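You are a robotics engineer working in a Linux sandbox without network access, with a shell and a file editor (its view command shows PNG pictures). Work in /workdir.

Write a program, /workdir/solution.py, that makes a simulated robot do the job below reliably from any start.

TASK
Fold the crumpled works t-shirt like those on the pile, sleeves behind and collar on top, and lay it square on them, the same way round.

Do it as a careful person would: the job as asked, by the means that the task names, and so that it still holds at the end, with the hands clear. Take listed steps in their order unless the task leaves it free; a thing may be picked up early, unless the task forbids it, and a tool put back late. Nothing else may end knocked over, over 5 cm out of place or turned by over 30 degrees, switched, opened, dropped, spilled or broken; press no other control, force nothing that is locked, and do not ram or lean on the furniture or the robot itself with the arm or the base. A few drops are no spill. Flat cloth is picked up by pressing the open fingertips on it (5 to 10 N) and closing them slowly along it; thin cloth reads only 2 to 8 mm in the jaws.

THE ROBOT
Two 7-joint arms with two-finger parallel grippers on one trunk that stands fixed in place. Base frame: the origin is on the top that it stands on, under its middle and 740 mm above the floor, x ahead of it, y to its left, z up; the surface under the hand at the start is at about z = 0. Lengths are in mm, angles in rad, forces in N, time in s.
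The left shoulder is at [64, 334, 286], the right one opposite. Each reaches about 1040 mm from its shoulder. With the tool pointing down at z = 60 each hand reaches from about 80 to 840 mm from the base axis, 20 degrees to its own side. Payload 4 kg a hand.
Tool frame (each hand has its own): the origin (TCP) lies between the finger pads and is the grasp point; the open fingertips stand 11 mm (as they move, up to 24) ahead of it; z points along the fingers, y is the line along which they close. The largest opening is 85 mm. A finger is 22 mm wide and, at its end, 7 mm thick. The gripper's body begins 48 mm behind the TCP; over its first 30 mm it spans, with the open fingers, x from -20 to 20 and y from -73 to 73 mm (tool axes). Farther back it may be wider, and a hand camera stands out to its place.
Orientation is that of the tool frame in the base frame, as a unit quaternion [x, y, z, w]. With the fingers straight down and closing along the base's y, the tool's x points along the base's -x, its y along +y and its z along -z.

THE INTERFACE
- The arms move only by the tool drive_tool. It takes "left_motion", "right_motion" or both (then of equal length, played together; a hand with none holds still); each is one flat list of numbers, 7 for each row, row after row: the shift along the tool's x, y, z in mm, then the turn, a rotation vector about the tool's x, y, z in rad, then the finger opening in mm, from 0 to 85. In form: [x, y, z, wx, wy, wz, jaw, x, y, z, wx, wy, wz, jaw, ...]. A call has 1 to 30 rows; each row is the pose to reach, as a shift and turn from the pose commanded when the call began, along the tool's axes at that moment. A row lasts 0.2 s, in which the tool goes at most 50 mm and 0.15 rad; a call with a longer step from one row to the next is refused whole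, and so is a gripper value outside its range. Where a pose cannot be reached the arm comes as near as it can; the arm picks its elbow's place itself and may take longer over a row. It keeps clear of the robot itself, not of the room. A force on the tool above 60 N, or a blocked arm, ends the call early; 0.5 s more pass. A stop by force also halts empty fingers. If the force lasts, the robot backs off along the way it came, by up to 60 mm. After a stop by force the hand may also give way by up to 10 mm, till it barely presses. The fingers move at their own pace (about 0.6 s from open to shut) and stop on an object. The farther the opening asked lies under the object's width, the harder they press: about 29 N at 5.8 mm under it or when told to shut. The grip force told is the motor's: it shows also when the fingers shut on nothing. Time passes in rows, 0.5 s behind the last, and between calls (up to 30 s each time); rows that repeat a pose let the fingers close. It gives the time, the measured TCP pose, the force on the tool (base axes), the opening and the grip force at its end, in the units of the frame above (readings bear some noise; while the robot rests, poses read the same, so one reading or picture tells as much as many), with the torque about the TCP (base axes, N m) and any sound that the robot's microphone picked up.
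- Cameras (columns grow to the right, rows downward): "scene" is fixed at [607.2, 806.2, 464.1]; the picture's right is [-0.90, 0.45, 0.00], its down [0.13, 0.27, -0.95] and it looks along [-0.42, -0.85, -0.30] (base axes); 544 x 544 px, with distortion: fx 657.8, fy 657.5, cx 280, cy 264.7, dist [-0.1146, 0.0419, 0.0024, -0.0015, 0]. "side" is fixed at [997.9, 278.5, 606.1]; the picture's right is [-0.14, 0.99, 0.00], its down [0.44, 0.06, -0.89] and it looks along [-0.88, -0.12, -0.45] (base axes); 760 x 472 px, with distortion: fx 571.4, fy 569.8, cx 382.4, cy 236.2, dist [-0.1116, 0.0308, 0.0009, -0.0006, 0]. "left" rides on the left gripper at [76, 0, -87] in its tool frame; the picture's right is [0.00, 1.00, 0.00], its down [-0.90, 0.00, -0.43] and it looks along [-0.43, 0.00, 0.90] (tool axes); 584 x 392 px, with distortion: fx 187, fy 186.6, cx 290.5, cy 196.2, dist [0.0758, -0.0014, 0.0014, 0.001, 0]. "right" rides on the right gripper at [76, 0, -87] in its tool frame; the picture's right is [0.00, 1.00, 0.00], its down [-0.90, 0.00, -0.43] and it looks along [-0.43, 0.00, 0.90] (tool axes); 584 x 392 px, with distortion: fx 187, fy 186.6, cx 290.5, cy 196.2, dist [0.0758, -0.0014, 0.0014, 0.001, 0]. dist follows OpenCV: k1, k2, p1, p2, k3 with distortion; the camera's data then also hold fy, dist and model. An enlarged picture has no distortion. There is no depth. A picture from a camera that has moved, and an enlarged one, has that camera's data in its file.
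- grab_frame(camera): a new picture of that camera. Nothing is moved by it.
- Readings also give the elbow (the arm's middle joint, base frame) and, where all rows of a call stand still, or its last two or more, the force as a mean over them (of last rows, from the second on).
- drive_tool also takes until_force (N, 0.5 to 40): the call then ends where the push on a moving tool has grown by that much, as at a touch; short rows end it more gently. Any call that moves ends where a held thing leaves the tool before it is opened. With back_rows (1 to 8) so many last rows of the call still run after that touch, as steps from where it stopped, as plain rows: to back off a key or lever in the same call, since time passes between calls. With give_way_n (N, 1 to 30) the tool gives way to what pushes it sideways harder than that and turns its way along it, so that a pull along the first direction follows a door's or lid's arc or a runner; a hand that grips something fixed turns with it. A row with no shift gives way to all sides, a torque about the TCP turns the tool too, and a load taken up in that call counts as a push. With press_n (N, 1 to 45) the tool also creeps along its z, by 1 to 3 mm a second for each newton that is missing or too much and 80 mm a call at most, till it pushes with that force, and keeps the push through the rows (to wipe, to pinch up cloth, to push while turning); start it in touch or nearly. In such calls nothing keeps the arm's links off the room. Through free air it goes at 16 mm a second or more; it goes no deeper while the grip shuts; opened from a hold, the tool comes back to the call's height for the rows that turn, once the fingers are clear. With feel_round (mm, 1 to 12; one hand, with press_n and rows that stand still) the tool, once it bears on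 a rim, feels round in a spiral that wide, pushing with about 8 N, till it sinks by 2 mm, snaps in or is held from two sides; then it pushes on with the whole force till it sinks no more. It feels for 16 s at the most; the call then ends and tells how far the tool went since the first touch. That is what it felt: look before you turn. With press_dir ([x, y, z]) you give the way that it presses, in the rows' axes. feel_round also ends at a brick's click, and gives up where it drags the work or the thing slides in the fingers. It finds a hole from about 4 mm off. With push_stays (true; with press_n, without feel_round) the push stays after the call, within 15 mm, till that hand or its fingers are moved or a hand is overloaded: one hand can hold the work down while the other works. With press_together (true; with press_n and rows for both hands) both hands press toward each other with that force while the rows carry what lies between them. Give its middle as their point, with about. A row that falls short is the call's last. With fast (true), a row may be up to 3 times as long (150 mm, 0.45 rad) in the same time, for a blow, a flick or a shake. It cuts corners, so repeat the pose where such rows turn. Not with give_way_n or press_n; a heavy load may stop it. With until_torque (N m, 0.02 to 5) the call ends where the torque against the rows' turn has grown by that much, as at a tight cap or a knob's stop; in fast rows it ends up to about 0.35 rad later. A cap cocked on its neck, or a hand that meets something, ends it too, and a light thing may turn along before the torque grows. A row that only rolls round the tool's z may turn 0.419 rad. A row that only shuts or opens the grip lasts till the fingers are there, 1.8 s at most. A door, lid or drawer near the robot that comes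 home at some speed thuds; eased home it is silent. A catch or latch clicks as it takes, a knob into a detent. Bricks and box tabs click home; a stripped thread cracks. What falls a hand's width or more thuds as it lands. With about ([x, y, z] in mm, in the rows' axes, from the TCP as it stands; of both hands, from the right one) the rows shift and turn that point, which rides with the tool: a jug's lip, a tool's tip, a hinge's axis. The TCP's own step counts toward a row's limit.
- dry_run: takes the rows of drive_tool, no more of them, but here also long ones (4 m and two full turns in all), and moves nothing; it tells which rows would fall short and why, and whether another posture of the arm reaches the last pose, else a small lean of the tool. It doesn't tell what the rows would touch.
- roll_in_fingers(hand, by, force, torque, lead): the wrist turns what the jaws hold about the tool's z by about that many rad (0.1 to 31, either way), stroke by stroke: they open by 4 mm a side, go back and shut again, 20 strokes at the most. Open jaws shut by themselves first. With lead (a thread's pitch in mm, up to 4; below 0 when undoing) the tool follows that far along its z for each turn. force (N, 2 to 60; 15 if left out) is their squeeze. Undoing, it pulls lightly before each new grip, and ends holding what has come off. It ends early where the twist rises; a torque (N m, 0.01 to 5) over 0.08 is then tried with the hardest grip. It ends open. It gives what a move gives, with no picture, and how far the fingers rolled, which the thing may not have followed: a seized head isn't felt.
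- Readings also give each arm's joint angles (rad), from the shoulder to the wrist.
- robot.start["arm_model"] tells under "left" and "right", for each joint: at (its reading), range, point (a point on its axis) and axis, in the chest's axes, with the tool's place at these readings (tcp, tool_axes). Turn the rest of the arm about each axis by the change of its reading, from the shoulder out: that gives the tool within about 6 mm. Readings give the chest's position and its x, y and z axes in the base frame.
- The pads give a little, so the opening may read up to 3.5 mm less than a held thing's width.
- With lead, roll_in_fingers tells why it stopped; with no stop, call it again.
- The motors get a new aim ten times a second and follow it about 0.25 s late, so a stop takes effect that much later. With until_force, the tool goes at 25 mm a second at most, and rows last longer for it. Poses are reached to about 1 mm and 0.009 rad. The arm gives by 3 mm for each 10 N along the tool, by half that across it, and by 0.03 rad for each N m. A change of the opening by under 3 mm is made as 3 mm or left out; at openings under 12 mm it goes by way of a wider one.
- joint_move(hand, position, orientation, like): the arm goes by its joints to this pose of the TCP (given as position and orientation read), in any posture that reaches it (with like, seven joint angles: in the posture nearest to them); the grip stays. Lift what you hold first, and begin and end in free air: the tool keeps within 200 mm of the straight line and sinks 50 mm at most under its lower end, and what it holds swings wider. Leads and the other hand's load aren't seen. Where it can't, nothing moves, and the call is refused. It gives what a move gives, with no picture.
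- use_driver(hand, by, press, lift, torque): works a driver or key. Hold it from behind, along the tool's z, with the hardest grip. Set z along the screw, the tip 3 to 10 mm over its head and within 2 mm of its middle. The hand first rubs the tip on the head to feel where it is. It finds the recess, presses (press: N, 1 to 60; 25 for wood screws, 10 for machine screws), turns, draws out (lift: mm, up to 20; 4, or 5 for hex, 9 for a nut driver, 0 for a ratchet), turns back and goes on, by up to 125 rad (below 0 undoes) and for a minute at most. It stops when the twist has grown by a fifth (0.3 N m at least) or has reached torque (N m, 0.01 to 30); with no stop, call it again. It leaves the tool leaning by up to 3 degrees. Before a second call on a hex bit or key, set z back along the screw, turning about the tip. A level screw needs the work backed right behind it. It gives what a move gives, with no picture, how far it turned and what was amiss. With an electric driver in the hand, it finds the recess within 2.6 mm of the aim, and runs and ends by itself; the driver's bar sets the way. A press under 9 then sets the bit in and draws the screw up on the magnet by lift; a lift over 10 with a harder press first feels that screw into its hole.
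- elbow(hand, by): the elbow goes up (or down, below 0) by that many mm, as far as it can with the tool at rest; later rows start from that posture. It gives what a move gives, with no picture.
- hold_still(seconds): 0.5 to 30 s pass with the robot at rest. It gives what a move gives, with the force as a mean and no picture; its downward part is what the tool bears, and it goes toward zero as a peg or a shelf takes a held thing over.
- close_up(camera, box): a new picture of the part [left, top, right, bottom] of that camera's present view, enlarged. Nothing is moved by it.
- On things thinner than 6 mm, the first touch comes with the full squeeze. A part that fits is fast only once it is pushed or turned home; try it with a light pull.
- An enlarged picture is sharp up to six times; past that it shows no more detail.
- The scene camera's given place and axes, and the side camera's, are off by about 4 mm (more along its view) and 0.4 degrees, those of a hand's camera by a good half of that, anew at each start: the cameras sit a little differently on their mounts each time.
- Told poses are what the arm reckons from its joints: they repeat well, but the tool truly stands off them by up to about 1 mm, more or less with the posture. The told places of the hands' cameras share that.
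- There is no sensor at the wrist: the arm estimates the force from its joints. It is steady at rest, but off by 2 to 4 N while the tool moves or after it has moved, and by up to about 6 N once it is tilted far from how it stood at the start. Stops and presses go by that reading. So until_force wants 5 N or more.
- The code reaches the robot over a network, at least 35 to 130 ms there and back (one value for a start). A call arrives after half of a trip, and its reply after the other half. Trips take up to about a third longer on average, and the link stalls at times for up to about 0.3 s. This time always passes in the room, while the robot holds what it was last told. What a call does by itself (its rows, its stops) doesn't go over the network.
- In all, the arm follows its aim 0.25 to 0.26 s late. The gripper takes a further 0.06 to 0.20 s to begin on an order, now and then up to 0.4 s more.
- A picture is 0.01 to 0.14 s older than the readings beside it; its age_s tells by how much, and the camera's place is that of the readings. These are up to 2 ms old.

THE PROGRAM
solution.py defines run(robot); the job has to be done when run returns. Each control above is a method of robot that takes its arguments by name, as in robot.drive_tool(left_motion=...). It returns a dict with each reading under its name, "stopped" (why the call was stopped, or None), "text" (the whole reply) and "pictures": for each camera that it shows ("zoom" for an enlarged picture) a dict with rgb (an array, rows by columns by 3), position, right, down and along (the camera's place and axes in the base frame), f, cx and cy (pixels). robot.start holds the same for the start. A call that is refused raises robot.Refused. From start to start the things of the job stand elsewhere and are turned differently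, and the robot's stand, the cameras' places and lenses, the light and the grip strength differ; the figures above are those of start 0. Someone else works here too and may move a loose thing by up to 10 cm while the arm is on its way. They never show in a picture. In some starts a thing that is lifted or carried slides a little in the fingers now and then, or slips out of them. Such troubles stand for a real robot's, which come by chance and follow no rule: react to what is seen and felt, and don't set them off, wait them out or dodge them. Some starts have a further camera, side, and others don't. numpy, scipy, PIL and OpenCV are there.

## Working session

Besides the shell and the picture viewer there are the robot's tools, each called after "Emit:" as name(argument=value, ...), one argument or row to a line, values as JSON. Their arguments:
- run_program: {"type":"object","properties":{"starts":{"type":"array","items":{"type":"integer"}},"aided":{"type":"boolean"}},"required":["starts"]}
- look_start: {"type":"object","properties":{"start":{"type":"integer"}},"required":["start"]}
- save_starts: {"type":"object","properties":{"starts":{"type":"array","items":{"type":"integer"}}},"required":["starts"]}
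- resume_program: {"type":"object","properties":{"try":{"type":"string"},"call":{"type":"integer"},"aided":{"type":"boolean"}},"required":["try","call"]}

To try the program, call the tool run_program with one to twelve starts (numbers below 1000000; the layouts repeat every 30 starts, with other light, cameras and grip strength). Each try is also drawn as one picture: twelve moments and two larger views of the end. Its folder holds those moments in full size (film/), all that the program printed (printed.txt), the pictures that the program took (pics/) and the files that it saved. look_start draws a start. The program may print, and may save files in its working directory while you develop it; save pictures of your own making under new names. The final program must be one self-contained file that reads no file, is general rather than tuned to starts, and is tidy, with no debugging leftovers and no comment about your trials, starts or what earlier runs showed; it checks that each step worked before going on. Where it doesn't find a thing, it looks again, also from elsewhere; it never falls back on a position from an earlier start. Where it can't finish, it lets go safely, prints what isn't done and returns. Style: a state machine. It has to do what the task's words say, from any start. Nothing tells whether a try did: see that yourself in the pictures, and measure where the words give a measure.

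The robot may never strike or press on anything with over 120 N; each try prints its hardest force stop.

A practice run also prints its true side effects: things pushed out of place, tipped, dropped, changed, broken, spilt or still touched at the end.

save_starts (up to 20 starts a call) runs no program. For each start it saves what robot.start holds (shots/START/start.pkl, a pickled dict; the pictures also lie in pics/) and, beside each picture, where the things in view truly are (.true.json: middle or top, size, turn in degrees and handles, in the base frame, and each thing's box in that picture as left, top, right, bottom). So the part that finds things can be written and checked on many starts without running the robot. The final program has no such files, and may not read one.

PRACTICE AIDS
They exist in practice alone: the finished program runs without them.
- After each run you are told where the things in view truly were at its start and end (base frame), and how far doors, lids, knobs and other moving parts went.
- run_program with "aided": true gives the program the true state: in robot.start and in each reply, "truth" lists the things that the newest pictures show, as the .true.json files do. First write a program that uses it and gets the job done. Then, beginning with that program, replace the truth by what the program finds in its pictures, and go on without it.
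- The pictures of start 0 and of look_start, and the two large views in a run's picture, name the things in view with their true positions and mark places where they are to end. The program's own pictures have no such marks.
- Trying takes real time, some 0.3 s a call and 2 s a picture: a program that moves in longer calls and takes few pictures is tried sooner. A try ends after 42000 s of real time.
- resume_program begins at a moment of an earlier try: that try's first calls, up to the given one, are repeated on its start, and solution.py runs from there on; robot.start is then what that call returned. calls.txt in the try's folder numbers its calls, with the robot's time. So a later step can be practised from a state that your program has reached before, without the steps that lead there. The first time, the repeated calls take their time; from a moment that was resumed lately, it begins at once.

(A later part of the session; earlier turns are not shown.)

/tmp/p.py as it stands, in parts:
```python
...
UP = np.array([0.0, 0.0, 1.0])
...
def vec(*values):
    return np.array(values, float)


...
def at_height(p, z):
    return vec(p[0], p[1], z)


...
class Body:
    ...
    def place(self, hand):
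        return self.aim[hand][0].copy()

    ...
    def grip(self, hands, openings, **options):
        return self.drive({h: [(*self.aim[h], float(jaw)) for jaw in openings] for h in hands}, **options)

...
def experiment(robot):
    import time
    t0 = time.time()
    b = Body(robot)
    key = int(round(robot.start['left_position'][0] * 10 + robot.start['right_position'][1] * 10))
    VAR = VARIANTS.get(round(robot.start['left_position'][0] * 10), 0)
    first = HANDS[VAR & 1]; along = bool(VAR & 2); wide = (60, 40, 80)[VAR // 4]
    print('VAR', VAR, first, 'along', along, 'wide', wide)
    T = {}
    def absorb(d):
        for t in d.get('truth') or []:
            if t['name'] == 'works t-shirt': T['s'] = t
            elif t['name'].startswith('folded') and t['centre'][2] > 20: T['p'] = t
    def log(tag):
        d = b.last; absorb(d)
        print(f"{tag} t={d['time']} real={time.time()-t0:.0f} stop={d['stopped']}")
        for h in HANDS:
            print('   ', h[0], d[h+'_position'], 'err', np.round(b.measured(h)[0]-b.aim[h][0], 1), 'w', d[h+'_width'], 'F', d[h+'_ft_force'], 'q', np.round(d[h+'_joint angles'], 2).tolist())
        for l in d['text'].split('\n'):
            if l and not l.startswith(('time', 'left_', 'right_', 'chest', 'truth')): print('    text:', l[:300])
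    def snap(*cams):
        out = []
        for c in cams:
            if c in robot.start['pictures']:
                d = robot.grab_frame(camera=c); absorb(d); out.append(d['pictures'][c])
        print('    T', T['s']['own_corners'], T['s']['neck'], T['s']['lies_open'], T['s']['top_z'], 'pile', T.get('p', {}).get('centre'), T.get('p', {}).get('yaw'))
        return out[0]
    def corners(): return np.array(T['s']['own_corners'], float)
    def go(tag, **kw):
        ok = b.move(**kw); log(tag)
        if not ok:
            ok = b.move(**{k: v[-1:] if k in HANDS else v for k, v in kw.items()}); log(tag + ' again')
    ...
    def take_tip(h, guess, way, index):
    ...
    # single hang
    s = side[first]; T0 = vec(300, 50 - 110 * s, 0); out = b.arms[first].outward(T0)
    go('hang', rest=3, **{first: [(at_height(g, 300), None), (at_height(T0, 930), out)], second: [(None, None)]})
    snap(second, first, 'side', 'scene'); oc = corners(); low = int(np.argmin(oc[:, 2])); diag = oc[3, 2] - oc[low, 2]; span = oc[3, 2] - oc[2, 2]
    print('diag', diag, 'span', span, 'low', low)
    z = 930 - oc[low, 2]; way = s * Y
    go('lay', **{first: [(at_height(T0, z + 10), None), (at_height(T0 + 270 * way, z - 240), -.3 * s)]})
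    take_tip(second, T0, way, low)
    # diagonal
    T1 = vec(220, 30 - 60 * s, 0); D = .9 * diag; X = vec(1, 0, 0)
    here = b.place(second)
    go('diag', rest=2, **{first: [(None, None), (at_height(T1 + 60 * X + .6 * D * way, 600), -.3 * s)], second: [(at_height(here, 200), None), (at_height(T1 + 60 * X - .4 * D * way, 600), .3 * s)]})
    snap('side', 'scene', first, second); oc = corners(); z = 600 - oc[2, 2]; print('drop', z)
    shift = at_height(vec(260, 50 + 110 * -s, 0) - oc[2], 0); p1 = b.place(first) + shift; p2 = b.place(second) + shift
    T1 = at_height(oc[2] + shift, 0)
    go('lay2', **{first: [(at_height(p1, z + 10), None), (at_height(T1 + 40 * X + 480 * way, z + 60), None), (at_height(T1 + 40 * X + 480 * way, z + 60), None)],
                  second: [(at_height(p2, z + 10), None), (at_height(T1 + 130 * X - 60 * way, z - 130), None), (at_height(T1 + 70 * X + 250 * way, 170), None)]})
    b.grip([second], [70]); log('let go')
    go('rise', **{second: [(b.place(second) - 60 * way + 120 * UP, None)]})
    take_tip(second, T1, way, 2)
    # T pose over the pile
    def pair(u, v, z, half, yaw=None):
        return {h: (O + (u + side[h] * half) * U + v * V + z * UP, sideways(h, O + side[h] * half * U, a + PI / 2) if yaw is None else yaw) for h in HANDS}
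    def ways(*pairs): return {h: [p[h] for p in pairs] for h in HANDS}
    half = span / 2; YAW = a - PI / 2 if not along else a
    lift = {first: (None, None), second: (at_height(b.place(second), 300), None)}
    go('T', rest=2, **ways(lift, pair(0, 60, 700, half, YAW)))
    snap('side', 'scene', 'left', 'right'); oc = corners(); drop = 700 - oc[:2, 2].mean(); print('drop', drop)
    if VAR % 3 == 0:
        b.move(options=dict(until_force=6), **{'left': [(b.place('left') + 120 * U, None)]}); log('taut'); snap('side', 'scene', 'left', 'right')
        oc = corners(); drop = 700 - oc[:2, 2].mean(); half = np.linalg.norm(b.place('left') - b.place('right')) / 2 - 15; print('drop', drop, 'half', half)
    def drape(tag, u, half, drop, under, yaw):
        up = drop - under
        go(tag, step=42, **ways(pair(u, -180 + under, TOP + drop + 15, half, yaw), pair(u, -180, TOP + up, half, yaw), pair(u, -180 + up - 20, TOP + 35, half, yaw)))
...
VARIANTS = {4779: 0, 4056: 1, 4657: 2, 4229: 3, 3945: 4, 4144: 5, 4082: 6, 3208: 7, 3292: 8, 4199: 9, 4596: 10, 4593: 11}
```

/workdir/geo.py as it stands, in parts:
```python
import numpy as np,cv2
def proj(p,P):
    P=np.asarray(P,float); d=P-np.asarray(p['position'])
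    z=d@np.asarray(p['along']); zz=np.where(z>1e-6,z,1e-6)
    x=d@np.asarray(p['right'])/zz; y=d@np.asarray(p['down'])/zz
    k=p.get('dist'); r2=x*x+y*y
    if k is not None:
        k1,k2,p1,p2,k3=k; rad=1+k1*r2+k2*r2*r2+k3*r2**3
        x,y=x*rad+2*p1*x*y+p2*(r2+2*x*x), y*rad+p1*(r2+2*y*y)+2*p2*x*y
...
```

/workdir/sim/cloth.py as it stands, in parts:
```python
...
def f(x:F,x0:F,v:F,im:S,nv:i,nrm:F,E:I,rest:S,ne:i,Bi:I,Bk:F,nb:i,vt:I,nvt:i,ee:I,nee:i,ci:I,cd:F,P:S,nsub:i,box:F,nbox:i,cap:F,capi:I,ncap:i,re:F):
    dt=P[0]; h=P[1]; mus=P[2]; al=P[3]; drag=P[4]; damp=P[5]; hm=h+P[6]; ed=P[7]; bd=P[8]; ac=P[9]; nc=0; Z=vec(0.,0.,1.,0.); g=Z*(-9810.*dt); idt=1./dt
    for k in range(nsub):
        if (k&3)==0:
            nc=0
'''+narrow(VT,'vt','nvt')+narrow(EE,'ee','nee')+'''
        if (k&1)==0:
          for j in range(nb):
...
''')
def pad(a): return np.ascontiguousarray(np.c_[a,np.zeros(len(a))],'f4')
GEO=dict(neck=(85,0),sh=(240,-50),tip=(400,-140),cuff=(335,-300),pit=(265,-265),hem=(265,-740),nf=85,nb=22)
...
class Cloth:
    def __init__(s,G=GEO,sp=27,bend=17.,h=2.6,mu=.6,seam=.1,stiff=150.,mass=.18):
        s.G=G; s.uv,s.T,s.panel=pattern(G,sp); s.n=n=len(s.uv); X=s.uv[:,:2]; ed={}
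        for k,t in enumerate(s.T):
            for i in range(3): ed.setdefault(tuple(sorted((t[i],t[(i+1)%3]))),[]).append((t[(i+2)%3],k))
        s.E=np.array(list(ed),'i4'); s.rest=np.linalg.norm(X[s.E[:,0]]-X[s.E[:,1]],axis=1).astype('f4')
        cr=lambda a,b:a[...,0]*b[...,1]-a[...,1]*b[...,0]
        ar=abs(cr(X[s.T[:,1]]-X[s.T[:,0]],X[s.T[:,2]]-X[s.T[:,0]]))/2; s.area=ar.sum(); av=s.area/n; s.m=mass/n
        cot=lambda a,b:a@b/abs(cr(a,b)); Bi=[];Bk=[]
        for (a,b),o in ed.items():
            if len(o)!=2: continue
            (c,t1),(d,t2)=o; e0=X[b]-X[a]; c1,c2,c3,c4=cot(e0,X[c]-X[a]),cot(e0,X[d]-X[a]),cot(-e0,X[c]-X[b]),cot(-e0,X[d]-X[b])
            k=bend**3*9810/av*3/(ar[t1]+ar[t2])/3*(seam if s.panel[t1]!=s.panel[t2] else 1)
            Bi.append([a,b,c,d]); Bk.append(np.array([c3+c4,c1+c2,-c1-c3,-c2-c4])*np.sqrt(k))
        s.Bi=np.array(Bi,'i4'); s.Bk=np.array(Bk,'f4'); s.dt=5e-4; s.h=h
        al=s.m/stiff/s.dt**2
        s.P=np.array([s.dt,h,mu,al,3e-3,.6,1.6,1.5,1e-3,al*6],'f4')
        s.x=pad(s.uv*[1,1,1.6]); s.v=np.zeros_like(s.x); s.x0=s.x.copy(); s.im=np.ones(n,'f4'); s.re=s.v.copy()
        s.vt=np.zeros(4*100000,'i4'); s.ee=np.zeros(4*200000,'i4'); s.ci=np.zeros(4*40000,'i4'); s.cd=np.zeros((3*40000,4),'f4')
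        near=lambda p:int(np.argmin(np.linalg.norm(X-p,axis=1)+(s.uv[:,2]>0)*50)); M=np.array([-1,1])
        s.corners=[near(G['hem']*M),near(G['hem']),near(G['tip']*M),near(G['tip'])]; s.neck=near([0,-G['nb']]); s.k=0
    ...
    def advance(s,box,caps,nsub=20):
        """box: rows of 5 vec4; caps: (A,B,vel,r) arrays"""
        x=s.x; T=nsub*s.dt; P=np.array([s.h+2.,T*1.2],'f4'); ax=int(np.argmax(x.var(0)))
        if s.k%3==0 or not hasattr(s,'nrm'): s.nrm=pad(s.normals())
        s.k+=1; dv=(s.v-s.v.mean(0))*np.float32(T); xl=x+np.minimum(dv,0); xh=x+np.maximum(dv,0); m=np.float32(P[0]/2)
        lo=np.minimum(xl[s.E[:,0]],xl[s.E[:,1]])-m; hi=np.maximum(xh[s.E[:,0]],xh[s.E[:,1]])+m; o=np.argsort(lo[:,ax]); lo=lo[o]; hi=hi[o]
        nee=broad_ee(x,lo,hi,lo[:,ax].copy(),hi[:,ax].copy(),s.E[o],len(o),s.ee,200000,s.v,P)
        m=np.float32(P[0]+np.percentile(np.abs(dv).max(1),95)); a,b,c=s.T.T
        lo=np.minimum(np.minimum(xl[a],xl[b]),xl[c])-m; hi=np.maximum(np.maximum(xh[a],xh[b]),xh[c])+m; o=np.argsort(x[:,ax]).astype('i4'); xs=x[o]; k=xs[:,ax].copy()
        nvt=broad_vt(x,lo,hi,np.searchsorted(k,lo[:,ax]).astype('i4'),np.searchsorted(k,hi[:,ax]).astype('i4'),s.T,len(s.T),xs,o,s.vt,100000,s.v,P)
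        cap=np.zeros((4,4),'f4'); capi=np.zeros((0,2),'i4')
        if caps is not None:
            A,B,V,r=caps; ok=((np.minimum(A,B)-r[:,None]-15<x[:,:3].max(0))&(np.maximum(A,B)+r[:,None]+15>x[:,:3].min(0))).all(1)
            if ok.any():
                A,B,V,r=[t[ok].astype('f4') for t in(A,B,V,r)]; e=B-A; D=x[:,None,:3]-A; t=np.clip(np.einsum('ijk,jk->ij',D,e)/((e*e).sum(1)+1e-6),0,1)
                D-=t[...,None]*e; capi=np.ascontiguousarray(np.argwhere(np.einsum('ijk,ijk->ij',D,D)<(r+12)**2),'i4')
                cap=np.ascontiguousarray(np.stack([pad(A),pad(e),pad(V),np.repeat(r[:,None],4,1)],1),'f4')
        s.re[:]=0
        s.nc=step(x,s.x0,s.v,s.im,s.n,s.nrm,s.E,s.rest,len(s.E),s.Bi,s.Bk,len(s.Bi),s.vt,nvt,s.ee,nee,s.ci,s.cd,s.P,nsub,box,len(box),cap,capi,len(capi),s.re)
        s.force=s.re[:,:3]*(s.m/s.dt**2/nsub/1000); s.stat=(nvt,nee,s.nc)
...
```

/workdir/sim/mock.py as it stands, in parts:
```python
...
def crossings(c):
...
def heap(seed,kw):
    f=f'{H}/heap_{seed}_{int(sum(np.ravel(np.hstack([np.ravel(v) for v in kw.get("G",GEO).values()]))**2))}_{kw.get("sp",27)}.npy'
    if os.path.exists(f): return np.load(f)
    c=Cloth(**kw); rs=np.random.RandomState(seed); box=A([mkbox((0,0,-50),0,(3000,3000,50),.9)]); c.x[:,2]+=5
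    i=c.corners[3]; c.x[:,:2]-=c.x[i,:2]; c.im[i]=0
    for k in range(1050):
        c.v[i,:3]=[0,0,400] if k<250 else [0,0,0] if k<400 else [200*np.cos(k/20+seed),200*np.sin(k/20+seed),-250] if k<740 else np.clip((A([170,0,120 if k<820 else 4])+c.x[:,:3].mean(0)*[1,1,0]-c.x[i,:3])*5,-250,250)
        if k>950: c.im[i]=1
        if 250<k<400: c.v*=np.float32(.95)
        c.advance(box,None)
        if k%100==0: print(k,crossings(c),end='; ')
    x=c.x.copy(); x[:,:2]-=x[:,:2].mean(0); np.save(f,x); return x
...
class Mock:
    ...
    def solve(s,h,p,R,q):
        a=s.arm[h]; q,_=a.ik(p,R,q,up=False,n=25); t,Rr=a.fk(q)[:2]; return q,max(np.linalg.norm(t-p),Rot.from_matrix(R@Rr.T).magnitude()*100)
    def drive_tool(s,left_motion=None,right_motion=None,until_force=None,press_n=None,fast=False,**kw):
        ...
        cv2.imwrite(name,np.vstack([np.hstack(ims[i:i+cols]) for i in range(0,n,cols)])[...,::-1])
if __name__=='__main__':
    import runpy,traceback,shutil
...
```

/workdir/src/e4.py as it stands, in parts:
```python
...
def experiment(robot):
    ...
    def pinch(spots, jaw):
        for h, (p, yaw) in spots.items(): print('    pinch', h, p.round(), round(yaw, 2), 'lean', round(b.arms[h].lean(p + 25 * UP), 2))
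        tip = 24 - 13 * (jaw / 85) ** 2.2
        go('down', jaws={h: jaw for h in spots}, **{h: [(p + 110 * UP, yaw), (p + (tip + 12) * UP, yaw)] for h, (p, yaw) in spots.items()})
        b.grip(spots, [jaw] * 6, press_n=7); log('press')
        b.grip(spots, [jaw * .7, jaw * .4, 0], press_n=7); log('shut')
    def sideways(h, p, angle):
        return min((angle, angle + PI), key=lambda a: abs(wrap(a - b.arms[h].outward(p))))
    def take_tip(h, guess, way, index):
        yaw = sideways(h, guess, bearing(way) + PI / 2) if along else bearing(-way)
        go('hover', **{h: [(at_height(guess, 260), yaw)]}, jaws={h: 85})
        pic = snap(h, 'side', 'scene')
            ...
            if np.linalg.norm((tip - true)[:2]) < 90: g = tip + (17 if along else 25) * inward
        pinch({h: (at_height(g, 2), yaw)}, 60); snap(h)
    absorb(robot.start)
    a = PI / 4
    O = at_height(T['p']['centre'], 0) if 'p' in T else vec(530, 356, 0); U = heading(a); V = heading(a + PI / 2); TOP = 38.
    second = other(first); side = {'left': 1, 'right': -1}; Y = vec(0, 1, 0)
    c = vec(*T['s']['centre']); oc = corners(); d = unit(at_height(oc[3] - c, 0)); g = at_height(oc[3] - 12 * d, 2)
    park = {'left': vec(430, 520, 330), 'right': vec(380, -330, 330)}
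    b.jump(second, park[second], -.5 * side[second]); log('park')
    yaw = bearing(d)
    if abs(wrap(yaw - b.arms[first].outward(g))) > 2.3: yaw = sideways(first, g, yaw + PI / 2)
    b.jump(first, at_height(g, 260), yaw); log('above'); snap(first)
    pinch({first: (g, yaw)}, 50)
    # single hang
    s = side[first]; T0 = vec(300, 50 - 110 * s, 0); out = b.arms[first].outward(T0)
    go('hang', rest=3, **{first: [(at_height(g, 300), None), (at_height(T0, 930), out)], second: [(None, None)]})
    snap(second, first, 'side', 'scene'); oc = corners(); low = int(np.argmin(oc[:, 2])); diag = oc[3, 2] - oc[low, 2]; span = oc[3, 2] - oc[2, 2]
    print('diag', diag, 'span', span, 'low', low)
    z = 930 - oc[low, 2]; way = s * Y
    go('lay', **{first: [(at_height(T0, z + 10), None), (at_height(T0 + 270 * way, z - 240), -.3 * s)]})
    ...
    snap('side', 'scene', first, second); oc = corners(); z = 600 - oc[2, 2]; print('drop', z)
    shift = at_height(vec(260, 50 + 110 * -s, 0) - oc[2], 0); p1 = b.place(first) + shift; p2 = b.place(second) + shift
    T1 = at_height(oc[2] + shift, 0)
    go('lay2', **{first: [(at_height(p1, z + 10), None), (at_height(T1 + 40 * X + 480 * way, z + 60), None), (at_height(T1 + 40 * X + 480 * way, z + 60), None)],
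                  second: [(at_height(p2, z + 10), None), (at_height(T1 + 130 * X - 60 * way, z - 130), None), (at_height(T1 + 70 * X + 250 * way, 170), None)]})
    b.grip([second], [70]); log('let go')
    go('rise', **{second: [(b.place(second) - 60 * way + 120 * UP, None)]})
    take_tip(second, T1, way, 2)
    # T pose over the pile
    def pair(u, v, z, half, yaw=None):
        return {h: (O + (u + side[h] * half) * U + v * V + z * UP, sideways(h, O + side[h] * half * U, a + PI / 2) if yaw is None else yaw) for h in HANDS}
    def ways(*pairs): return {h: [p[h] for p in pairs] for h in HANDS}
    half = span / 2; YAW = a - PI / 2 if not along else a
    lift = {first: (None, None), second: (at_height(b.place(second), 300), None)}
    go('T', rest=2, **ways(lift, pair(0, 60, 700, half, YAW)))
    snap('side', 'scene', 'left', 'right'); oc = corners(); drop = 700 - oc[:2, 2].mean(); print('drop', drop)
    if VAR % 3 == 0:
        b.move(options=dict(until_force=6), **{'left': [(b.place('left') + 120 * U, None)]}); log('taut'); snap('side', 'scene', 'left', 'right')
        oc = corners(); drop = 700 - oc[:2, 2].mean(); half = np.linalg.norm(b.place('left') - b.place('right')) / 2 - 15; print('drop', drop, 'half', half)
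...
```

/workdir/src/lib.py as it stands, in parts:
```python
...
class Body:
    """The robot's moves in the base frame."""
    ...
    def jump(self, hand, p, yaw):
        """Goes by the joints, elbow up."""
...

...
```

```bash
cd /workdir/sim; cat > /tmp/t.py <<'E'
import sys; sys.path.insert(0,'/workdir/sim')
import time, numpy as np
src=open('/workdir/sim/cloth.py').read().split("if __name__")[0]
from mock import crossings
A=np.array
def test(name,rep,kw={},P={}):
    s=src
    for a,b in rep: assert a in s,a; s=s.replace(a,b)
    g={}; exec(s,g); c=g['Cloth'](**kw)
    for k,v in P.items(): c.P[k]=v
    box=A([g['mkbox']((0,0,-50),0,(3000,3000,50),.9)]); c.x[:,2]+=5; t=time.time()
    i=c.corners[3]; c.x[:,:2]-=c.x[i,:2]; c.im[i]=0; o=[]
    for k in range(801):
        c.v[i,:3]=[0,0,400] if k<250 else [0,0,0] if k<400 else [200*np.cos(k/20),200*np.sin(k/20),-250] if k<740 else [0,0,0]
        if 250<k<400: c.v*=np.float32(.95)
        c.advance(box,None)
        if k%100==0 and k>400: o.append(crossings(c))
    print(name,o,round(time.time()-t),np.abs(c.v).mean(),flush=True)
w=sys.argv[1]
if w=='a':
    test('depen',[('+0.02)','+0.15)')])
    test('h4',[],dict(h=4.))
    test('every2',[('(k&3)==0','(k&1)==0')],P={6:2.5})
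else:
    test('broad',[('s.h+2.,T*1.2','s.h+5.,T*1.2')])
    test('nofric',[],dict(mu=.2))
    test('all',[('+0.02)','+0.15)'),('s.h+2.,T*1.2','s.h+4.,T*1.2')],dict(h=3.5),{6:2.5})
E
python3 /tmp/t.py a & python3 /tmp/t.py b; wait
```

```text
depen [0, 0, 5, 5] 11 8.055759
broad [0, 42, 63, 113] 16 5.9298944
h4 [0, 1, 15, 20] 14 2.4510734
nofric [0, 9, 33, 40] 12 2.6521494
every2 [0, 30, 64, 81] 15 3.6175435
all [0, 0, 0, 0] 15 3.1571107
```

```bash
cd /workdir; sed -i 's/+0.02)/+0.15)/; s/s.h+2.,T\*1.2/s.h+3.5,T*1.2/; s/h=2.6,mu/h=3.3,mu/; s/3e-3,.6,1.6,1.5/3e-3,.6,2.3,1.5/; s/^def pad(a): return np.ascontiguousarray(np.c_\[a,np.zeros(len(a))\]/def pad(a): return np.ascontiguousarray(np.c_[np.clip(a,-1e9,1e9),np.zeros(len(a))]/' sim/cloth.py; sed -i 's/a.ik(p,R,q,up=False,n=25)/a.ik(p,R,q,up=True,n=17)/' sim/mock.py; rm sim/heap*; cd sim; python3 -c "
from mock import *
heap(0,{})"; cd ..; (timeout 540 python3 sim/mock.py /tmp/p.py 7 0 aided &  timeout 540 python3 sim/mock.py /tmp/p.py 12 0 aided; wait); for s in 7 12; do grep -E -v '^    [lr] |^(down|press|shut|open)' /tmp/mock/${s}_0/log.txt | cut -c1-130; done
```

```text
0 0; 100 0; 200 0; 300 0; 400 0; 500 0; 600 0; 700 0; 800 0; 900 0; 1000 0; VAR 0 left along False wide 60
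park t=2.8 real=0 stop=None
above t=6.7 real=1 stop=None
    T [[97.0, -30.0, 2.0], [83.0, 30.0, 54.0], [184.0, 44.0, 2.0], [393.0, -1.0, 79.0]] [294.0, -70.0, 2.0] 0 142.46804809570312 p
    pinch left [381.   1.   2.] -0.19 lean 0.0
hang t=18.0 real=23 stop=None
    T [[347.0, -29.0, 157.0], [198.0, -78.0, 339.0], [193.0, -87.0, 360.0], [290.0, -11.0, 902.0]] [281.0, -109.0, 788.0] 0 963.86
diag 745.0 span 542.0 low 0
lay t=21.6 real=30 stop=None
hover t=25.4 real=37 stop=None
    T [[329.0, 28.0, 2.0], [176.0, 275.0, 2.0], [179.0, 166.0, 2.0], [318.0, 237.0, 519.0]] [226.0, 164.0, 421.0] 0 572.4279174804
    seen tip [356. -41.   8.] true [329.  28.   2.]
    pinch right [350. -17.   2.] -1.57 lean 0.0
    T [[334.0, 26.0, 2.0], [176.0, 279.0, 2.0], [179.0, 166.0, 2.0], [318.0, 237.0, 519.0]] [232.0, 161.0, 420.0] 0 572.4147338867
diag t=36.7 real=58 stop=None
    T [[301.0, -280.0, 571.0], [307.0, -76.0, 243.0], [197.0, 97.0, 134.0], [275.0, 391.0, 588.0]] [224.0, 287.0, 517.0] 0 638.370
drop 466.0
lay2 t=42.0 real=66 stop=None
let go t=43.4 real=68 stop=None
rise t=44.6 real=70 stop=None
hover t=48.1 real=74 stop=None
    T [[320.0, 117.0, 28.0], [377.0, 303.0, 9.0], [190.0, 448.0, 2.0], [306.0, 444.0, 517.0]] [236.0, 382.0, 418.0] 0 568.71112060
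    seen tip [334.  77.   8.] true [190. 448.   2.]
    pinch right [190. 463.   2.] -1.57 lean 0.27
    T [[255.0, 147.0, 26.0], [375.0, 294.0, 13.0], [168.0, 528.0, 3.0], [312.0, 440.0, 514.0]] [228.0, 412.0, 410.0] 0 568.0760498
T t=60.4 real=93 stop=None
    T [[760.0, 525.0, 2.0], [502.0, 651.0, 151.0], [649.0, 529.0, 153.0], [664.0, 605.0, 713.0]] [677.0, 585.0, 578.0] 0 753.69122
drop 623.5
taut t=66.2 real=103 stop=None
    T [[810.0, 580.0, 2.0], [620.0, 681.0, 121.0], [834.0, 627.0, 156.0], [674.0, 681.0, 692.0]] [803.0, 671.0, 589.0] 0 753.52648
drop 638.5 half 316.0
rough t=72.2 real=112 stop=None
look1 t=79.8 real=127 stop=None
    T [[784.0, 650.0, 5.0], [545.0, 542.0, 2.0], [802.0, 510.0, 2.0], [568.0, 670.0, 14.0]] [667.0, 566.0, 115.0] 0 129.6646423339
    shoulder left 245.0 218.0
    shoulder right -165.0 100
over t=83.3 real=137 stop=None
    pinch left [563. 669.   5.] 0.79 lean 0.0
    pinch right [357. 296.   5.] 0.79 lean 0.0
    T [[783.0, 661.0, 6.0], [543.0, 544.0, 2.0], [802.0, 507.0, 2.0], [566.0, 675.0, 6.0]] [645.0, 547.0, 104.0] 0 132.29197692871
hang2 t=94.0 real=162 stop=None
    T [[534.0, 679.0, 431.0], [592.0, 646.0, 636.0], [521.0, 556.0, 82.0], [636.0, 630.0, 796.0]] [556.0, 567.0, 518.0] 0 824.4520
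drop 266.5
half t=100.5 real=171 stop=None
look2 t=105.6 real=178 stop=None
    T [[811.0, 569.0, 74.0], [844.0, 507.0, 77.0], [601.0, 628.0, 19.0], [647.0, 612.0, 60.0]] [771.0, 459.0, 42.0] 0 148.53546142
    ends 80.0 -198.0 176.0
over t=111.6 real=192 stop=None
    pinch left [396. 413.  43.] -0.79 lean 0.0
    pinch right [604. 204.  43.] -0.79 lean 0.15
    T [[1067.0, 531.0, -25.0], [960.0, 405.0, -220.0], [592.0, 611.0, 2.0], [989.0, 513.0, 38.0]] [841.0, 413.0, 75.0] 0 103.16381
hang3 t=120.5 real=209 stop=None
    T [[1052.0, 557.0, -82.0], [920.0, 422.0, -297.0], [632.0, 482.0, 2.0], [914.0, 340.0, -380.0]] [917.0, 335.0, -81.0] 0 80.502
final t=125.1 real=219 stop=None
    T [[1207.0, 683.0, -726.0], [1073.0, 690.0, -738.0], [1176.0, 384.0, -738.0], [792.0, 456.0, -738.0]] [1021.0, 415.0, -724.0] 
look3 t=132.9 real=234 stop=None
    T [[1202.0, 682.0, -732.0], [1072.0, 690.0, -738.0], [1182.0, 383.0, -738.0], [792.0, 456.0, -738.0]] [1025.0, 426.0, -716.0] 
end t=134 real=238
VAR 0 left along False wide 60
park t=2.7 real=0 stop=None
above t=7.1 real=1 stop=None
    T [[109.0, -75.0, 2.0], [78.0, -21.0, 54.0], [172.0, 20.0, 2.0], [385.0, 34.0, 79.0]] [309.0, -60.0, 2.0] 0 142.46804809570312
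    pinch left [373.  33.   2.] 0.09 lean 0.0
hang t=18.7 real=23 stop=None
    T [[323.0, -48.0, 132.0], [247.0, 29.0, 282.0], [223.0, 44.0, 359.0], [416.0, 8.0, 800.0]] [229.0, -51.0, 782.0] 0 952.9180908
diag 668.0 span 441.0 low 0
lay t=22.1 real=31 stop=None
hover t=25.9 real=38 stop=None
    T [[327.0, -26.0, 2.0], [247.0, 174.0, 2.0], [232.0, 291.0, 10.0], [362.0, 322.0, 432.0]] [228.0, 207.0, 433.0] 0 588.08258056
    seen tip [345. -32.   8.] true [327. -26.   2.]
    pinch right [339.  -7.   2.] -1.57 lean 0.0
    T [[321.0, -37.0, 11.0], [247.0, 174.0, 2.0], [229.0, 290.0, 10.0], [360.0, 322.0, 431.0]] [227.0, 207.0, 433.0] 0 588.2022094
diag t=37.0 real=57 stop=None
    T [[323.0, -253.0, 613.0], [293.0, -155.0, 232.0], [243.0, 64.0, 112.0], [270.0, 429.0, 430.0]] [212.0, 268.0, 485.0] 0 637.56
drop 488.0
lay2 t=41.9 real=64 stop=None
let go t=43.3 real=66 stop=None
rise t=44.6 real=67 stop=None
hover t=48.0 real=71 stop=None
    T [[388.0, 43.0, 25.0], [340.0, 296.0, 2.0], [184.0, 479.0, 4.0], [356.0, 538.0, 413.0]] [242.0, 388.0, 427.0] 0 573.931640625
    seen tip [358.  33.   8.] true [184. 479.   4.]
    pinch right [184. 494.   2.] -1.57 lean 0.37
    T [[357.0, 44.0, 9.0], [338.0, 296.0, 2.0], [248.0, 549.0, 8.0], [350.0, 547.0, 414.0]] [229.0, 416.0, 423.0] 0 573.9717407226
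T t=60.5 real=88 stop=None
    T [[376.0, 289.0, 14.0], [641.0, 540.0, 51.0], [549.0, 612.0, 143.0], [690.0, 695.0, 578.0]] [569.0, 534.0, 570.0] 0 724.51867
drop 667.5
taut t=66.3 real=99 stop=None
    T [[716.0, 483.0, 3.0], [740.0, 813.0, 77.0], [645.0, 552.0, 148.0], [734.0, 748.0, 567.0]] [724.0, 581.0, 576.0] 0 724.764404
drop 660.0 half 265.49999999999994
rough t=72.5 real=109 stop=None
look1 t=80.1 real=123 stop=None
    T [[674.0, 491.0, 2.0], [673.0, 765.0, 2.0], [634.0, 437.0, 39.0], [665.0, 682.0, 78.0]] [571.0, 542.0, 87.0] 0 136.5346527099
    shoulder left 245.0 222.0
    shoulder right -165.0 100
over t=83.6 real=132 stop=None
    pinch left [560. 672.   5.] 0.79 lean 0.0
    pinch right [357. 296.   5.] 0.79 lean 0.0
    T [[671.0, 492.0, 2.0], [677.0, 771.0, 2.0], [634.0, 437.0, 39.0], [653.0, 690.0, 75.0]] [562.0, 542.0, 84.0] 0 130.0381317138
hang2 t=94.4 real=157 stop=None
    T [[765.0, 680.0, 2.0], [566.0, 737.0, 188.0], [610.0, 544.0, 172.0], [560.0, 630.0, 756.0]] [626.0, 527.0, 603.0] 0 816.79150
drop 705.0
half t=100.8 real=166 stop=None
look2 t=105.9 real=174 stop=None
    T [[763.0, 688.0, 4.0], [515.0, 610.0, 35.0], [680.0, 526.0, 2.0], [681.0, 608.0, 43.0]] [791.0, 514.0, 116.0] 0 135.811187744
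    ends 80.0 -198.0 176.0
over t=111.9 real=184 stop=None
    pinch left [396. 413.  43.] -0.79 lean 0.0
    pinch right [604. 204.  43.] -0.79 lean 0.15
    T [[763.0, 688.0, 4.0], [555.0, 651.0, 26.0], [680.0, 525.0, 2.0], [709.0, 596.0, 38.0]] [798.0, 528.0, 124.0] 0 131.497543334
hang3 t=120.5 real=202 stop=None
    T [[763.0, 688.0, 4.0], [555.0, 652.0, 26.0], [680.0, 525.0, 2.0], [713.0, 594.0, 37.0]] [800.0, 531.0, 125.0] 0 131.153259277
final t=124.8 real=212 stop=None
    T [[763.0, 688.0, 4.0], [558.0, 653.0, 27.0], [680.0, 525.0, 2.0], [715.0, 594.0, 36.0]] [803.0, 533.0, 127.0] 0 129.153396606
look3 t=132.5 real=230 stop=None
    T [[762.0, 688.0, 3.0], [562.0, 655.0, 27.0], [681.0, 526.0, 2.0], [733.0, 590.0, 43.0]] [801.0, 535.0, 123.0] 0 130.771896362
end t=134 real=234
```

```bash
cd /workdir; python3 - <<'E'
s=open('sim/mock.py').read()
s=s.replace("np.clip((A([170,0,120 if k<820 else 4])+c.x[:,:3].mean(0)*[1,1,0]-c.x[i,:3])*5,-250,250)","np.clip((A([260,0,120 if k<820 else 4])+c.x[:,:3].mean(0)*[1,1,0]-c.x[i,:3])*5,-250,250)")
open('sim/mock.py','w').write(s)
s=open('src/e4.py').read()
a=s.index("    # diagonal"); b=s.index("    # T pose over")
s=s[:a]+'''    # diagonal
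    D = .9 * diag; X = vec(1, 0, 0); T1 = vec(410, 80 - 45 * s, 0)
    here = b.place(second)
    go('diag', rest=3, **{first: [(None, None), (at_height(T1 + .63 * D * way, 620), -.3 * s)], second: [(at_height(here, 200), None), (at_height(T1 - .37 * D * way, 620), .3 * s)]})
    snap('side', 'scene', first, second); oc = corners(); z = 620 - oc[2, 2]; print('drop', z)
    shift = at_height(T1 - oc[2], 0); p1 = b.place(first) + shift; p2 = b.place(second) + shift
    go('lay2', **{first: [(at_height(p1, z + 10), None), (at_height(p1 - 200 * X, z - 190), None), (at_height(p1 - 200 * X - 60 * way, z - 220), None)],
                  second: [(at_height(p2, z + 10), None), (at_height(p2 - 200 * X, z - 190), None), (at_height(T1 - 190 * X - 170 * way, 130), None)]})
    b.grip([second], [70]); log('let go')
    go('rise', **{second: [(b.place(second) - 40 * way + 130 * UP, None)]})
    take_tip(second, T1, -X, 2)
'''+s[b:]
s=s.replace("lift = {first: (None, None), second: (at_height(b.place(second), 300), None)}","lift = {first: (at_height(b.place(first) + 100 * X, 450), None), second: (at_height(b.place(second), 300), None)}")
s=s.replace("VARIANTS.get(round(robot.start['left_position'][0] * 10), 0)","VARIANTS[min(VARIANTS, key=lambda k: abs(k - robot.start['left_position'][0] * 10))]")
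open('src/e4.py','w').write(s)
E
tail -1 src/e4.py; cat src/lib.py src/e4.py > /tmp/p.py;  rm sim/heap*; cd sim; python3 -c "
from mock import *
heap(0,{})"; cd ..; (timeout 540 python3 sim/mock.py /tmp/p.py 7 0 aided &  timeout 540 python3 sim/mock.py /tmp/p.py 12 0 aided; wait); for s in 7 12; do grep -E -v '^    [lr] |^(down|press|shut|open|hover|over|rise|let)' /tmp/mock/${s}_0/log.txt | cut -c1-130 | sed 's/\.0//g'; done
```

```text
VARIANTS = {4779: 0, 4056: 1, 4657: 2, 4229: 3, 3945: 4, 4144: 5, 4082: 6, 3208: 7, 3292: 8, 4199: 9, 4596: 10, 4593: 11}
0 0; 100 0; 200 0; 300 0; 400 0; 500 0; 600 0; 700 0; 800 0; 900 0; 1000 0; VAR 0 left along False wide 60
park t=2.8 real=0 stop=None
above t=6.6 real=1 stop=None
    T [[101, -36, 2], [78, 21, 51], [182, 44, 2], [448, -12, 52]] [297, -58, 2] 0 142.28663635253906
    pinch left [436. -10.   2.] -0.19 lean 0
hang t=17.9 real=24 stop=None
    T [[233, -22, 101], [234, -170, 286], [265, -171, 272], [271, -28, 933]] [344, -151, 702] 0 932.
diag 832 span 661 low 0
lay t=21.3 real=31 stop=None
    T [[233, -1, 2], [215, 44, 17], [275, 5, 39], [274, 232, 608]] [259, 122, 359] 0 608.3017578125 
    seen tip [255.  -3.   8.] true [233.  -1.   2.]
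    pinch right [257.  22.   2.] -1.57 lean 0
    T [[233, -17, 18], [220, 43, 23], [329, 13, 11], [273, 231, 608]] [265, 122, 356] 0 6083753662
diag t=36.4 real=56 stop=None
    T [[406, -269, 608], [381, -32, 243], [459, 77, 102], [393, 482, 635]] [451, 410, 386] 0 641.494
drop 518
lay2 t=40.5 real=61 stop=None
    T [[237, -271, 2], [163, -55, 2], [372, 36, 4], [158, 382, 309]] [193, 405, 54] 0 318.2966918945
    seen tip [367.  46.   8.] true [372.  36.   4.]
    pinch right [344.  54.   2.] 0 lean 0
    T [[235, -271, 1], [162, -55, 2], [371, 41, 2], [158, 382, 310]] [215, 401, 59] 0 318.2966918945
T t=56 real=80 stop=None
    T [[290, 326, 71], [588, 636, 48], [267, 150, 671], [687, 619, 690]] [573, 433, 644] 0 707.39416
drop 640.5
taut t=61.8 real=88 stop=None
    T [[364, 321, 103], [651, 633, 70], [265, 151, 668], [767, 716, 688]] [620, 486, 686] 0 716.9412
drop 613.5 half 375.5
rough t=67.7 real=98 stop=None
look1 t=75.2 real=114 stop=None
    T [[301, 343, 4], [549, 636, 2], [171, 261, 30], [650, 727, 2]] [488, 486, 63] 0 100.78266143798
    shoulder left 245 210
    shoulder right -165 192
    pinch left [569. 664.   5.] 0.79 lean 0
    pinch right [292. 361.   5.] 0.79 lean 03
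    T [[301, 344, 2], [548, 635, 2], [175, 267, 18], [657, 733, 6]] [384, 594, 3] 0 83.2228698730468
hang2 t=89.5 real=143 stop=None
    T [[271, 348, 202], [616, 599, 164], [278, 390, 666], [617, 703, 736]] [441, 552, 738] 0 825.666
drop 617
half t=95.6 real=155 stop=None
look2 t=100.7 real=165 stop=None
    T [[323, 318, 2], [605, 586, 2], [308, 226, 2], [725, 646, 5]] [446, 539, 34] 0 98.4744110107421
    ends 700357133746819 -204 192
    pinch left [389. 406.  43.] -0.79 lean 0
    pinch right [597. 197.  43.] -0.79 lean 0.12
    T [[322, 316, 2], [605, 586, 2], [307, 225, 2], [725, 646, 5]] [445, 538, 33] 0 94.2602081298828
hang3 t=115.7 real=192 stop=None
    T [[620, 149, 217], [594, 178, 126], [363, 362, 286], [504, 329, 105]] [370, 437, 395] 0 562.362
final t=120.8 real=203 stop=None
    T [[757, 240, -108], [670, 230, 18], [491, 473, 60], [568, 363, 43]] [419, 480, 44] 0 130.552566
look3 t=128.5 real=217 stop=None
    T [[763, 244, -105], [670, 230, 18], [500, 470, 62], [573, 364, 45]] [425, 490, 49] 0 119.137283
end t=130 real=218
VAR 3 right along True wide 60
park t=2.4 real=0 stop=None
above t=6.7 real=1 stop=None
    T [[113, -80, 2], [77, -32, 51], [170, 19, 2], [441, 39, 52]] [308, -47, 2] 0 142.28663635253906
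    pinch right [429.  38.   2.] 09 lean 0
hang t=18.2 real=22 stop=None
    T [[257, 172, 80], [263, 105, 269], [302, 39, 253], [283, 138, 902]] [356, 120, 680] 0 927.38696
diag 822 span 649 low 0
lay t=21.5 real=29 stop=None
    T [[224, 132, 2], [204, -80, 2], [189, -175, 2], [282, -114, 602]] [317, -189, 370] 0 626.416748
    seen tip [207. 181.   8.] true [224. 132.   2.]
    pinch left [211. 165.   2.] 0 lean -0.24
    T [[223, 141, 2], [204, -80, 2], [189, -175, 2], [282, -114, 602]] [317, -189, 370] 0 626.416748
diag t=34.4 real=48 stop=None
    T [[423, 374, 590], [388, 222, 311], [437, 101, 108], [387, -320, 626]] [400, -241, 381] 0 649.8
drop 512
lay2 t=38.4 real=54 stop=None
    T [[250, 364, 2], [120, 213, 7], [385, 96, 10], [191, -246, 332]] [145, -239, 49] 0 331.68740844
    seen tip [378.  89.   8.] true [385.  96.  10.]
    pinch left [361.  85.   2.] -1.57 lean 0
    T [[248, 362, 2], [120, 212, 8], [386, 88, 2], [189, -244, 331]] [146, -240, 49] 0 331.494689941
T t=56.6 real=85 stop=None
    T [[651, 467, 68], [480, 374, 130], [720, 657, 683], [250, 134, 697]] [426, 362, 671] 0 711802
drop 601
taut t=62.4 real=94 stop=None
    T [[673, 517, 110], [512, 432, 168], [798, 738, 692], [250, 141, 689]] [457, 390, 682] 0 719.100
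drop 561 half 369.49999999999994
rough t=68.3 real=105 stop=None
look1 t=73.6 real=117 stop=None
    T [[585, 503, 8], [435, 405, 39], [707, 609, 2], [187, 139, 2]] [428, 405, 57] 0 113.98048400878
    shoulder left 167.52334059711296 146
    shoulder right -242.47665940288704 152
    pinch left [559. 564.   5.] 0.79 lean 0
    pinch right [265. 278.   5.] 0.79 lean 0
    T [[583, 506, 7], [435, 405, 39], [706, 608, 2], [182, 145, 2]] [430, 406, 56] 0 113.25420379638
hang2 t=87.7 real=152 stop=None
    T [[633, 638, 771], [562, 590, 411], [551, 440, 244], [423, 418, 731]] [396, 301, 560] 0 814.237
drop 209
half t=95.5 real=165 stop=None
look2 t=100.7 real=174 stop=None
    T [[740, 643, 7], [720, 440, 2], [629, 354, 54], [433, 342, 39]] [490, 111, 2] 0 117.43354034423
    ends 30 -228 94
    pinch left [407. 331.  43.] -0.79 lean 0
    pinch right [569. 169.  43.] -0.79 lean 0
    T [[751, 638, 11], [721, 440, 2], [629, 354, 54], [428, 342, 48]] [507, 96, 2] 0 114.89218139648
hang3 t=115.7 real=197 stop=None
    T [[710, 186, -79], [785, 357, 50], [526, 256, 367], [426, 387, 525]] [561, 163, 449] 0 550.3413
final t=120.8 real=208 stop=None
    T [[678, 256, -161], [811, 353, 17], [708, 231, 53], [395, 343, 65]] [565, 155, 39] 0 123.428047
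look3 t=128.5 real=221 stop=None
    T [[675, 392, -718], [870, 397, -714], [663, 195, -666], [933, 131, -738]] [677, -81, -738] 0 -6
end t=130 real=224
```

View /tmp/mock/7_0/film.png

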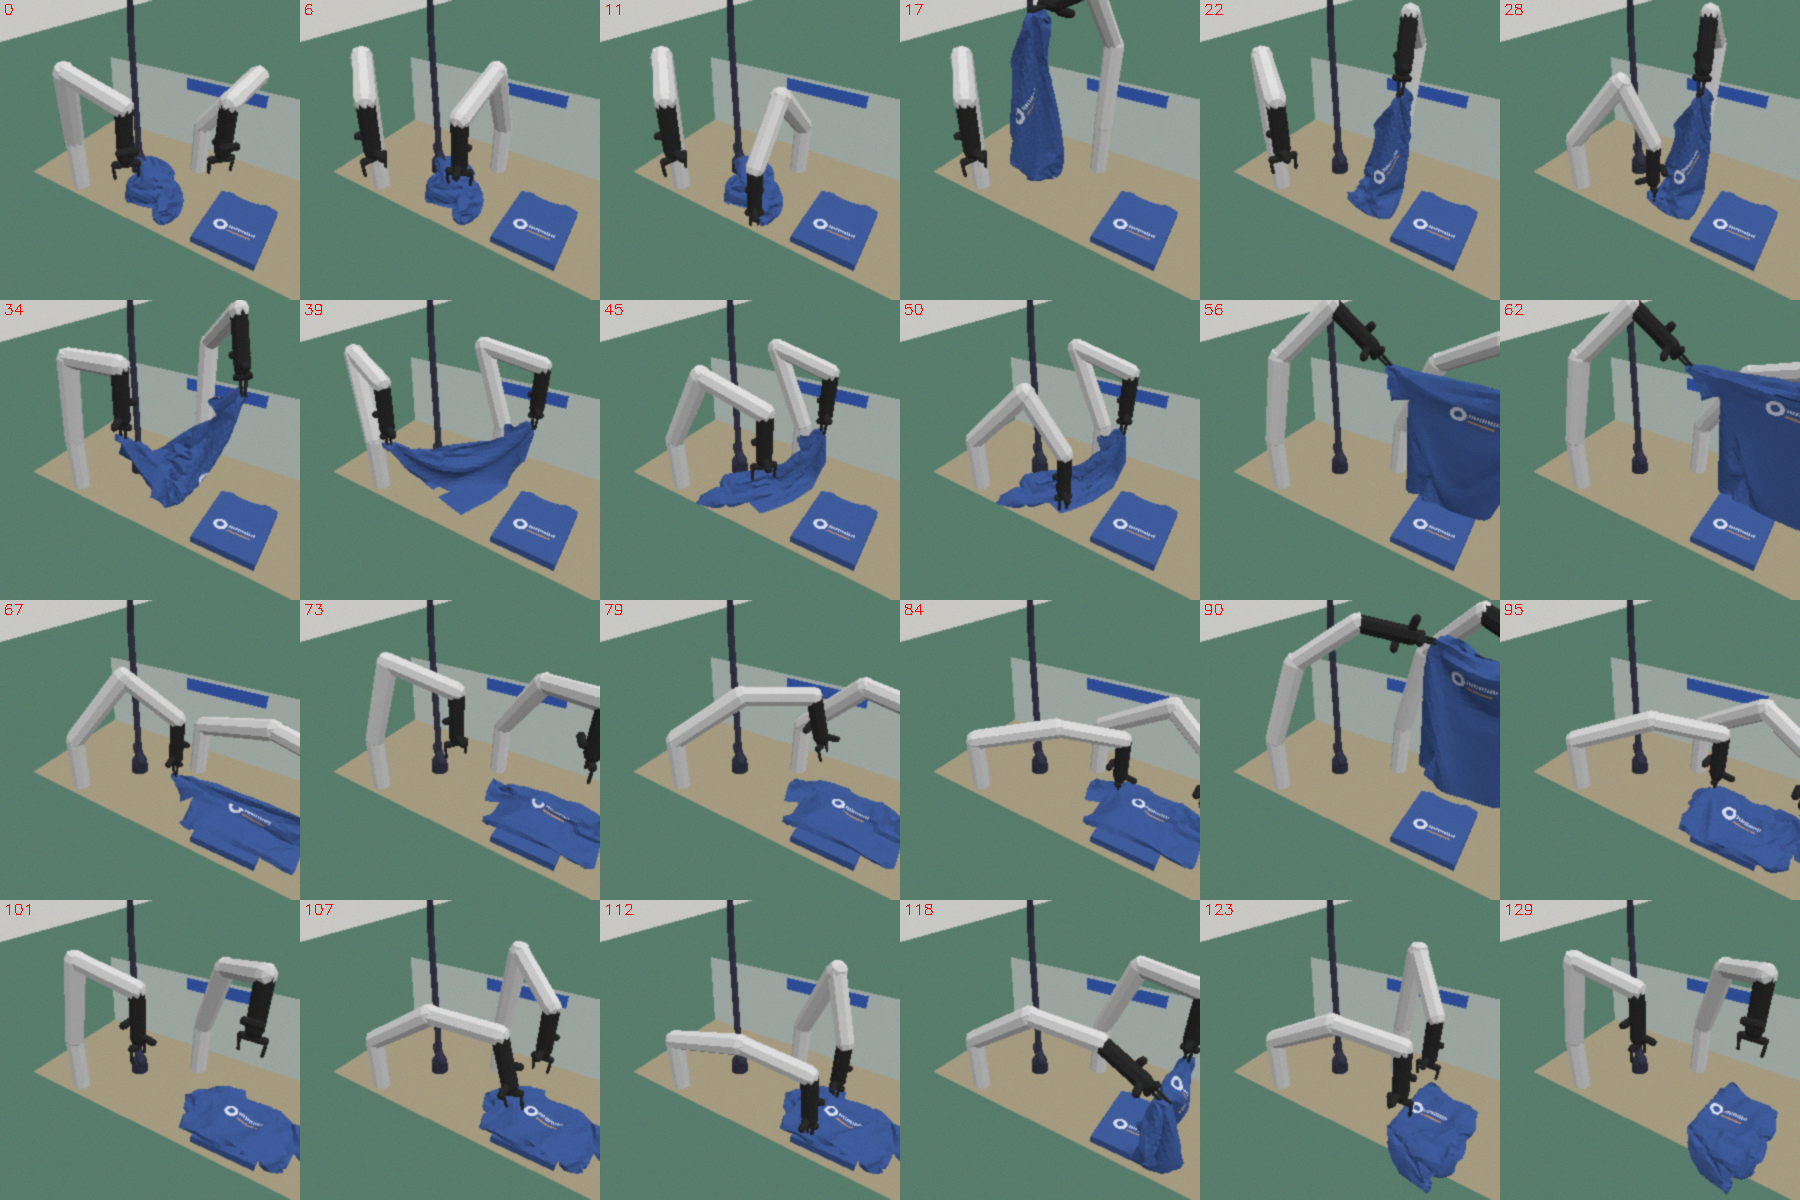

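```bash
cd /workdir; ls src runs | tr '\n' ' '; cat src/lib.py src/e4.py > solution.py; python3 -c "
import ast; ast.parse(open('solution.py').read()); print('ok')"; grep -c '!!' /tmp/mock/7_0/log.txt /tmp/mock/12_0/log.txt
```

```text
runs: 002_start1 004_start0 005_start0 005_start1 005_start10 005_start16 005_start17 005_start20 005_start22 005_start25 005_start26 005_start29 005_start3 005_start7  src: base0.py e1.py e2.py e3.py e4.py lib.py ok
/tmp/mock/7_0/log.txt:0
/tmp/mock/12_0/log.txt:0
```

```bash
cd /workdir; python3 - <<'E'
s=open('src/e4.py').read()
s=s.replace("""        b.grip(spots, [jaw] * 6, press_n=7); log('press')
        b.grip(spots, [jaw * .7, jaw * .4, 0], press_n=7); log('shut')
""","""        try:
            b.grip(spots, [jaw] * 6, press_n=7); log('press')
            b.grip(spots, [jaw * .7, jaw * .4, 0], press_n=7); log('shut')
        except robot.Refused as e:
            print('REFUSED', e)
            for h in spots: b.grip([h], [jaw] * 6 + [jaw * .7, jaw * .4, 0], press_n=7); log('shut')
""")
s=s.replace("    def sideways(","""    def jump(h, p, yaw):
        try: b.jump(h, p, yaw)
        except robot.Refused as e: print('REFUSED', e); go('instead', **{h: [(p, yaw)]})
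    def sideways(""").replace("    b.jump(second,","    jump(second,").replace("    b.jump(first,","    jump(first,")
open('src/e4.py','w').write(s)
E
cat src/lib.py src/e4.py > solution.py; timeout 40 python3 sim/mock.py solution.py 26 0 aided; cut -c1-150 /tmp/mock/26_0/log.txt | head -20
```

```text
VAR 10 left along True wide 80
park t=4.1 real=0 stop=None
    l [459.6, 0.2, 384.9] err [0. 0. 0.] w 85.0 F [-0.2, 1.2, -0.4] q [0.69, 0.51, 0.0, 0.92, 0.0, 1.7, 2.45]
    r [380.1, -330.0, 330.0] err [0. 0. 0.] w 85.0 F [0.8, -0.3, -1.1] q [-0.02, 0.03, -0.02, 1.75, 0.0, 1.36, 0.5]
above t=8.6 real=1 stop=None
    l [431.8, 49.9, 260.1] err [0. 0. 0.] w 85.0 F [-0.4, -1.1, 0.5] q [0.64, 0.41, 0.0, 1.49, -0.0, 1.24, -0.99]
    r [380.0, -329.9, 330.0] err [-0.1  0.1  0. ] w 85.0 F [-1.2, -0.2, -0.8] q [-0.02, 0.03, -0.02, 1.76, 0.0, 1.36, 0.5]
    T [[157.0, -145.0, 2.0], [109.0, -108.0, 51.0], [186.0, -35.0, 2.0], [443.0, 54.0, 52.0]] [337.0, -63.0, 2.0] 0 142.28663635253906 pile [494.0, 24
    pinch left [432.  50.   2.] 0.35 lean 0.0
down t=10.5 real=2 stop=None
    l [431.7, 49.9, 34.5] err [-0.  -0.   0.5] w 50.0 F [0.3, -0.3, 0.4] q [0.64, 0.73, 0.0, 1.78, -0.0, 0.62, -0.99]
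    r [380.0, -329.9, 330.0] err [-0.1  0.1  0. ] w 85.0 F [0.3, -1.1, 1.1] q [-0.02, 0.03, -0.02, 1.76, 0.0, 1.36, 0.5]
press t=12.3 real=5 stop=None
    l [431.6, 49.9, 22.0] err [0. 0. 0.] w 50.0 F [0.5, -0.4, 2.8] q [0.64, 0.76, 0.0, 1.79, -0.0, 0.59, -0.99]
    r [380.0, -329.9, 330.0] err [-0.1  0.1  0. ] w 85.0 F [0.1, 0.0, -0.4] q [-0.02, 0.03, -0.02, 1.76, 0.0, 1.36, 0.5]
shut t=14.4 real=8 stop=None
    l [431.6, 49.9, 26.0] err [0. 0. 0.] w 4.2 F [0.0, -1.1, 6.4] q [0.64, 0.75, 0.0, 1.79, -0.0, 0.6, -0.99]
    r [380.0, -329.9, 330.0] err [-0.1  0.1  0. ] w 85.0 F [0.6, 0.5, 0.7] q [-0.02, 0.03, -0.02, 1.76, 0.0, 1.36, 0.5]
hang t=20.3 real=15 stop=None
    l [300.1, -60.1, 927.9] err [ 0.1 -0.1 -2.1] w 4.2 F [0.1, -0.8, -2.1] q [1.0, -0.06, -0.01, 0.65, -0.01, 1.1, 0.0]
```

```bash
cd /workdir; python3 - <<'E'
s=open('src/e4.py').read()
s=s.replace("    # T pose over the pile\n","    # T pose over the pile\n    if 'p' in T: O[:2] = T['p']['centre'][:2]\n")
open('src/e4.py','w').write(s)
E
cat src/lib.py src/e4.py > solution.py; python3 -m py_compile solution.py && echo ok
```

```text
ok
```

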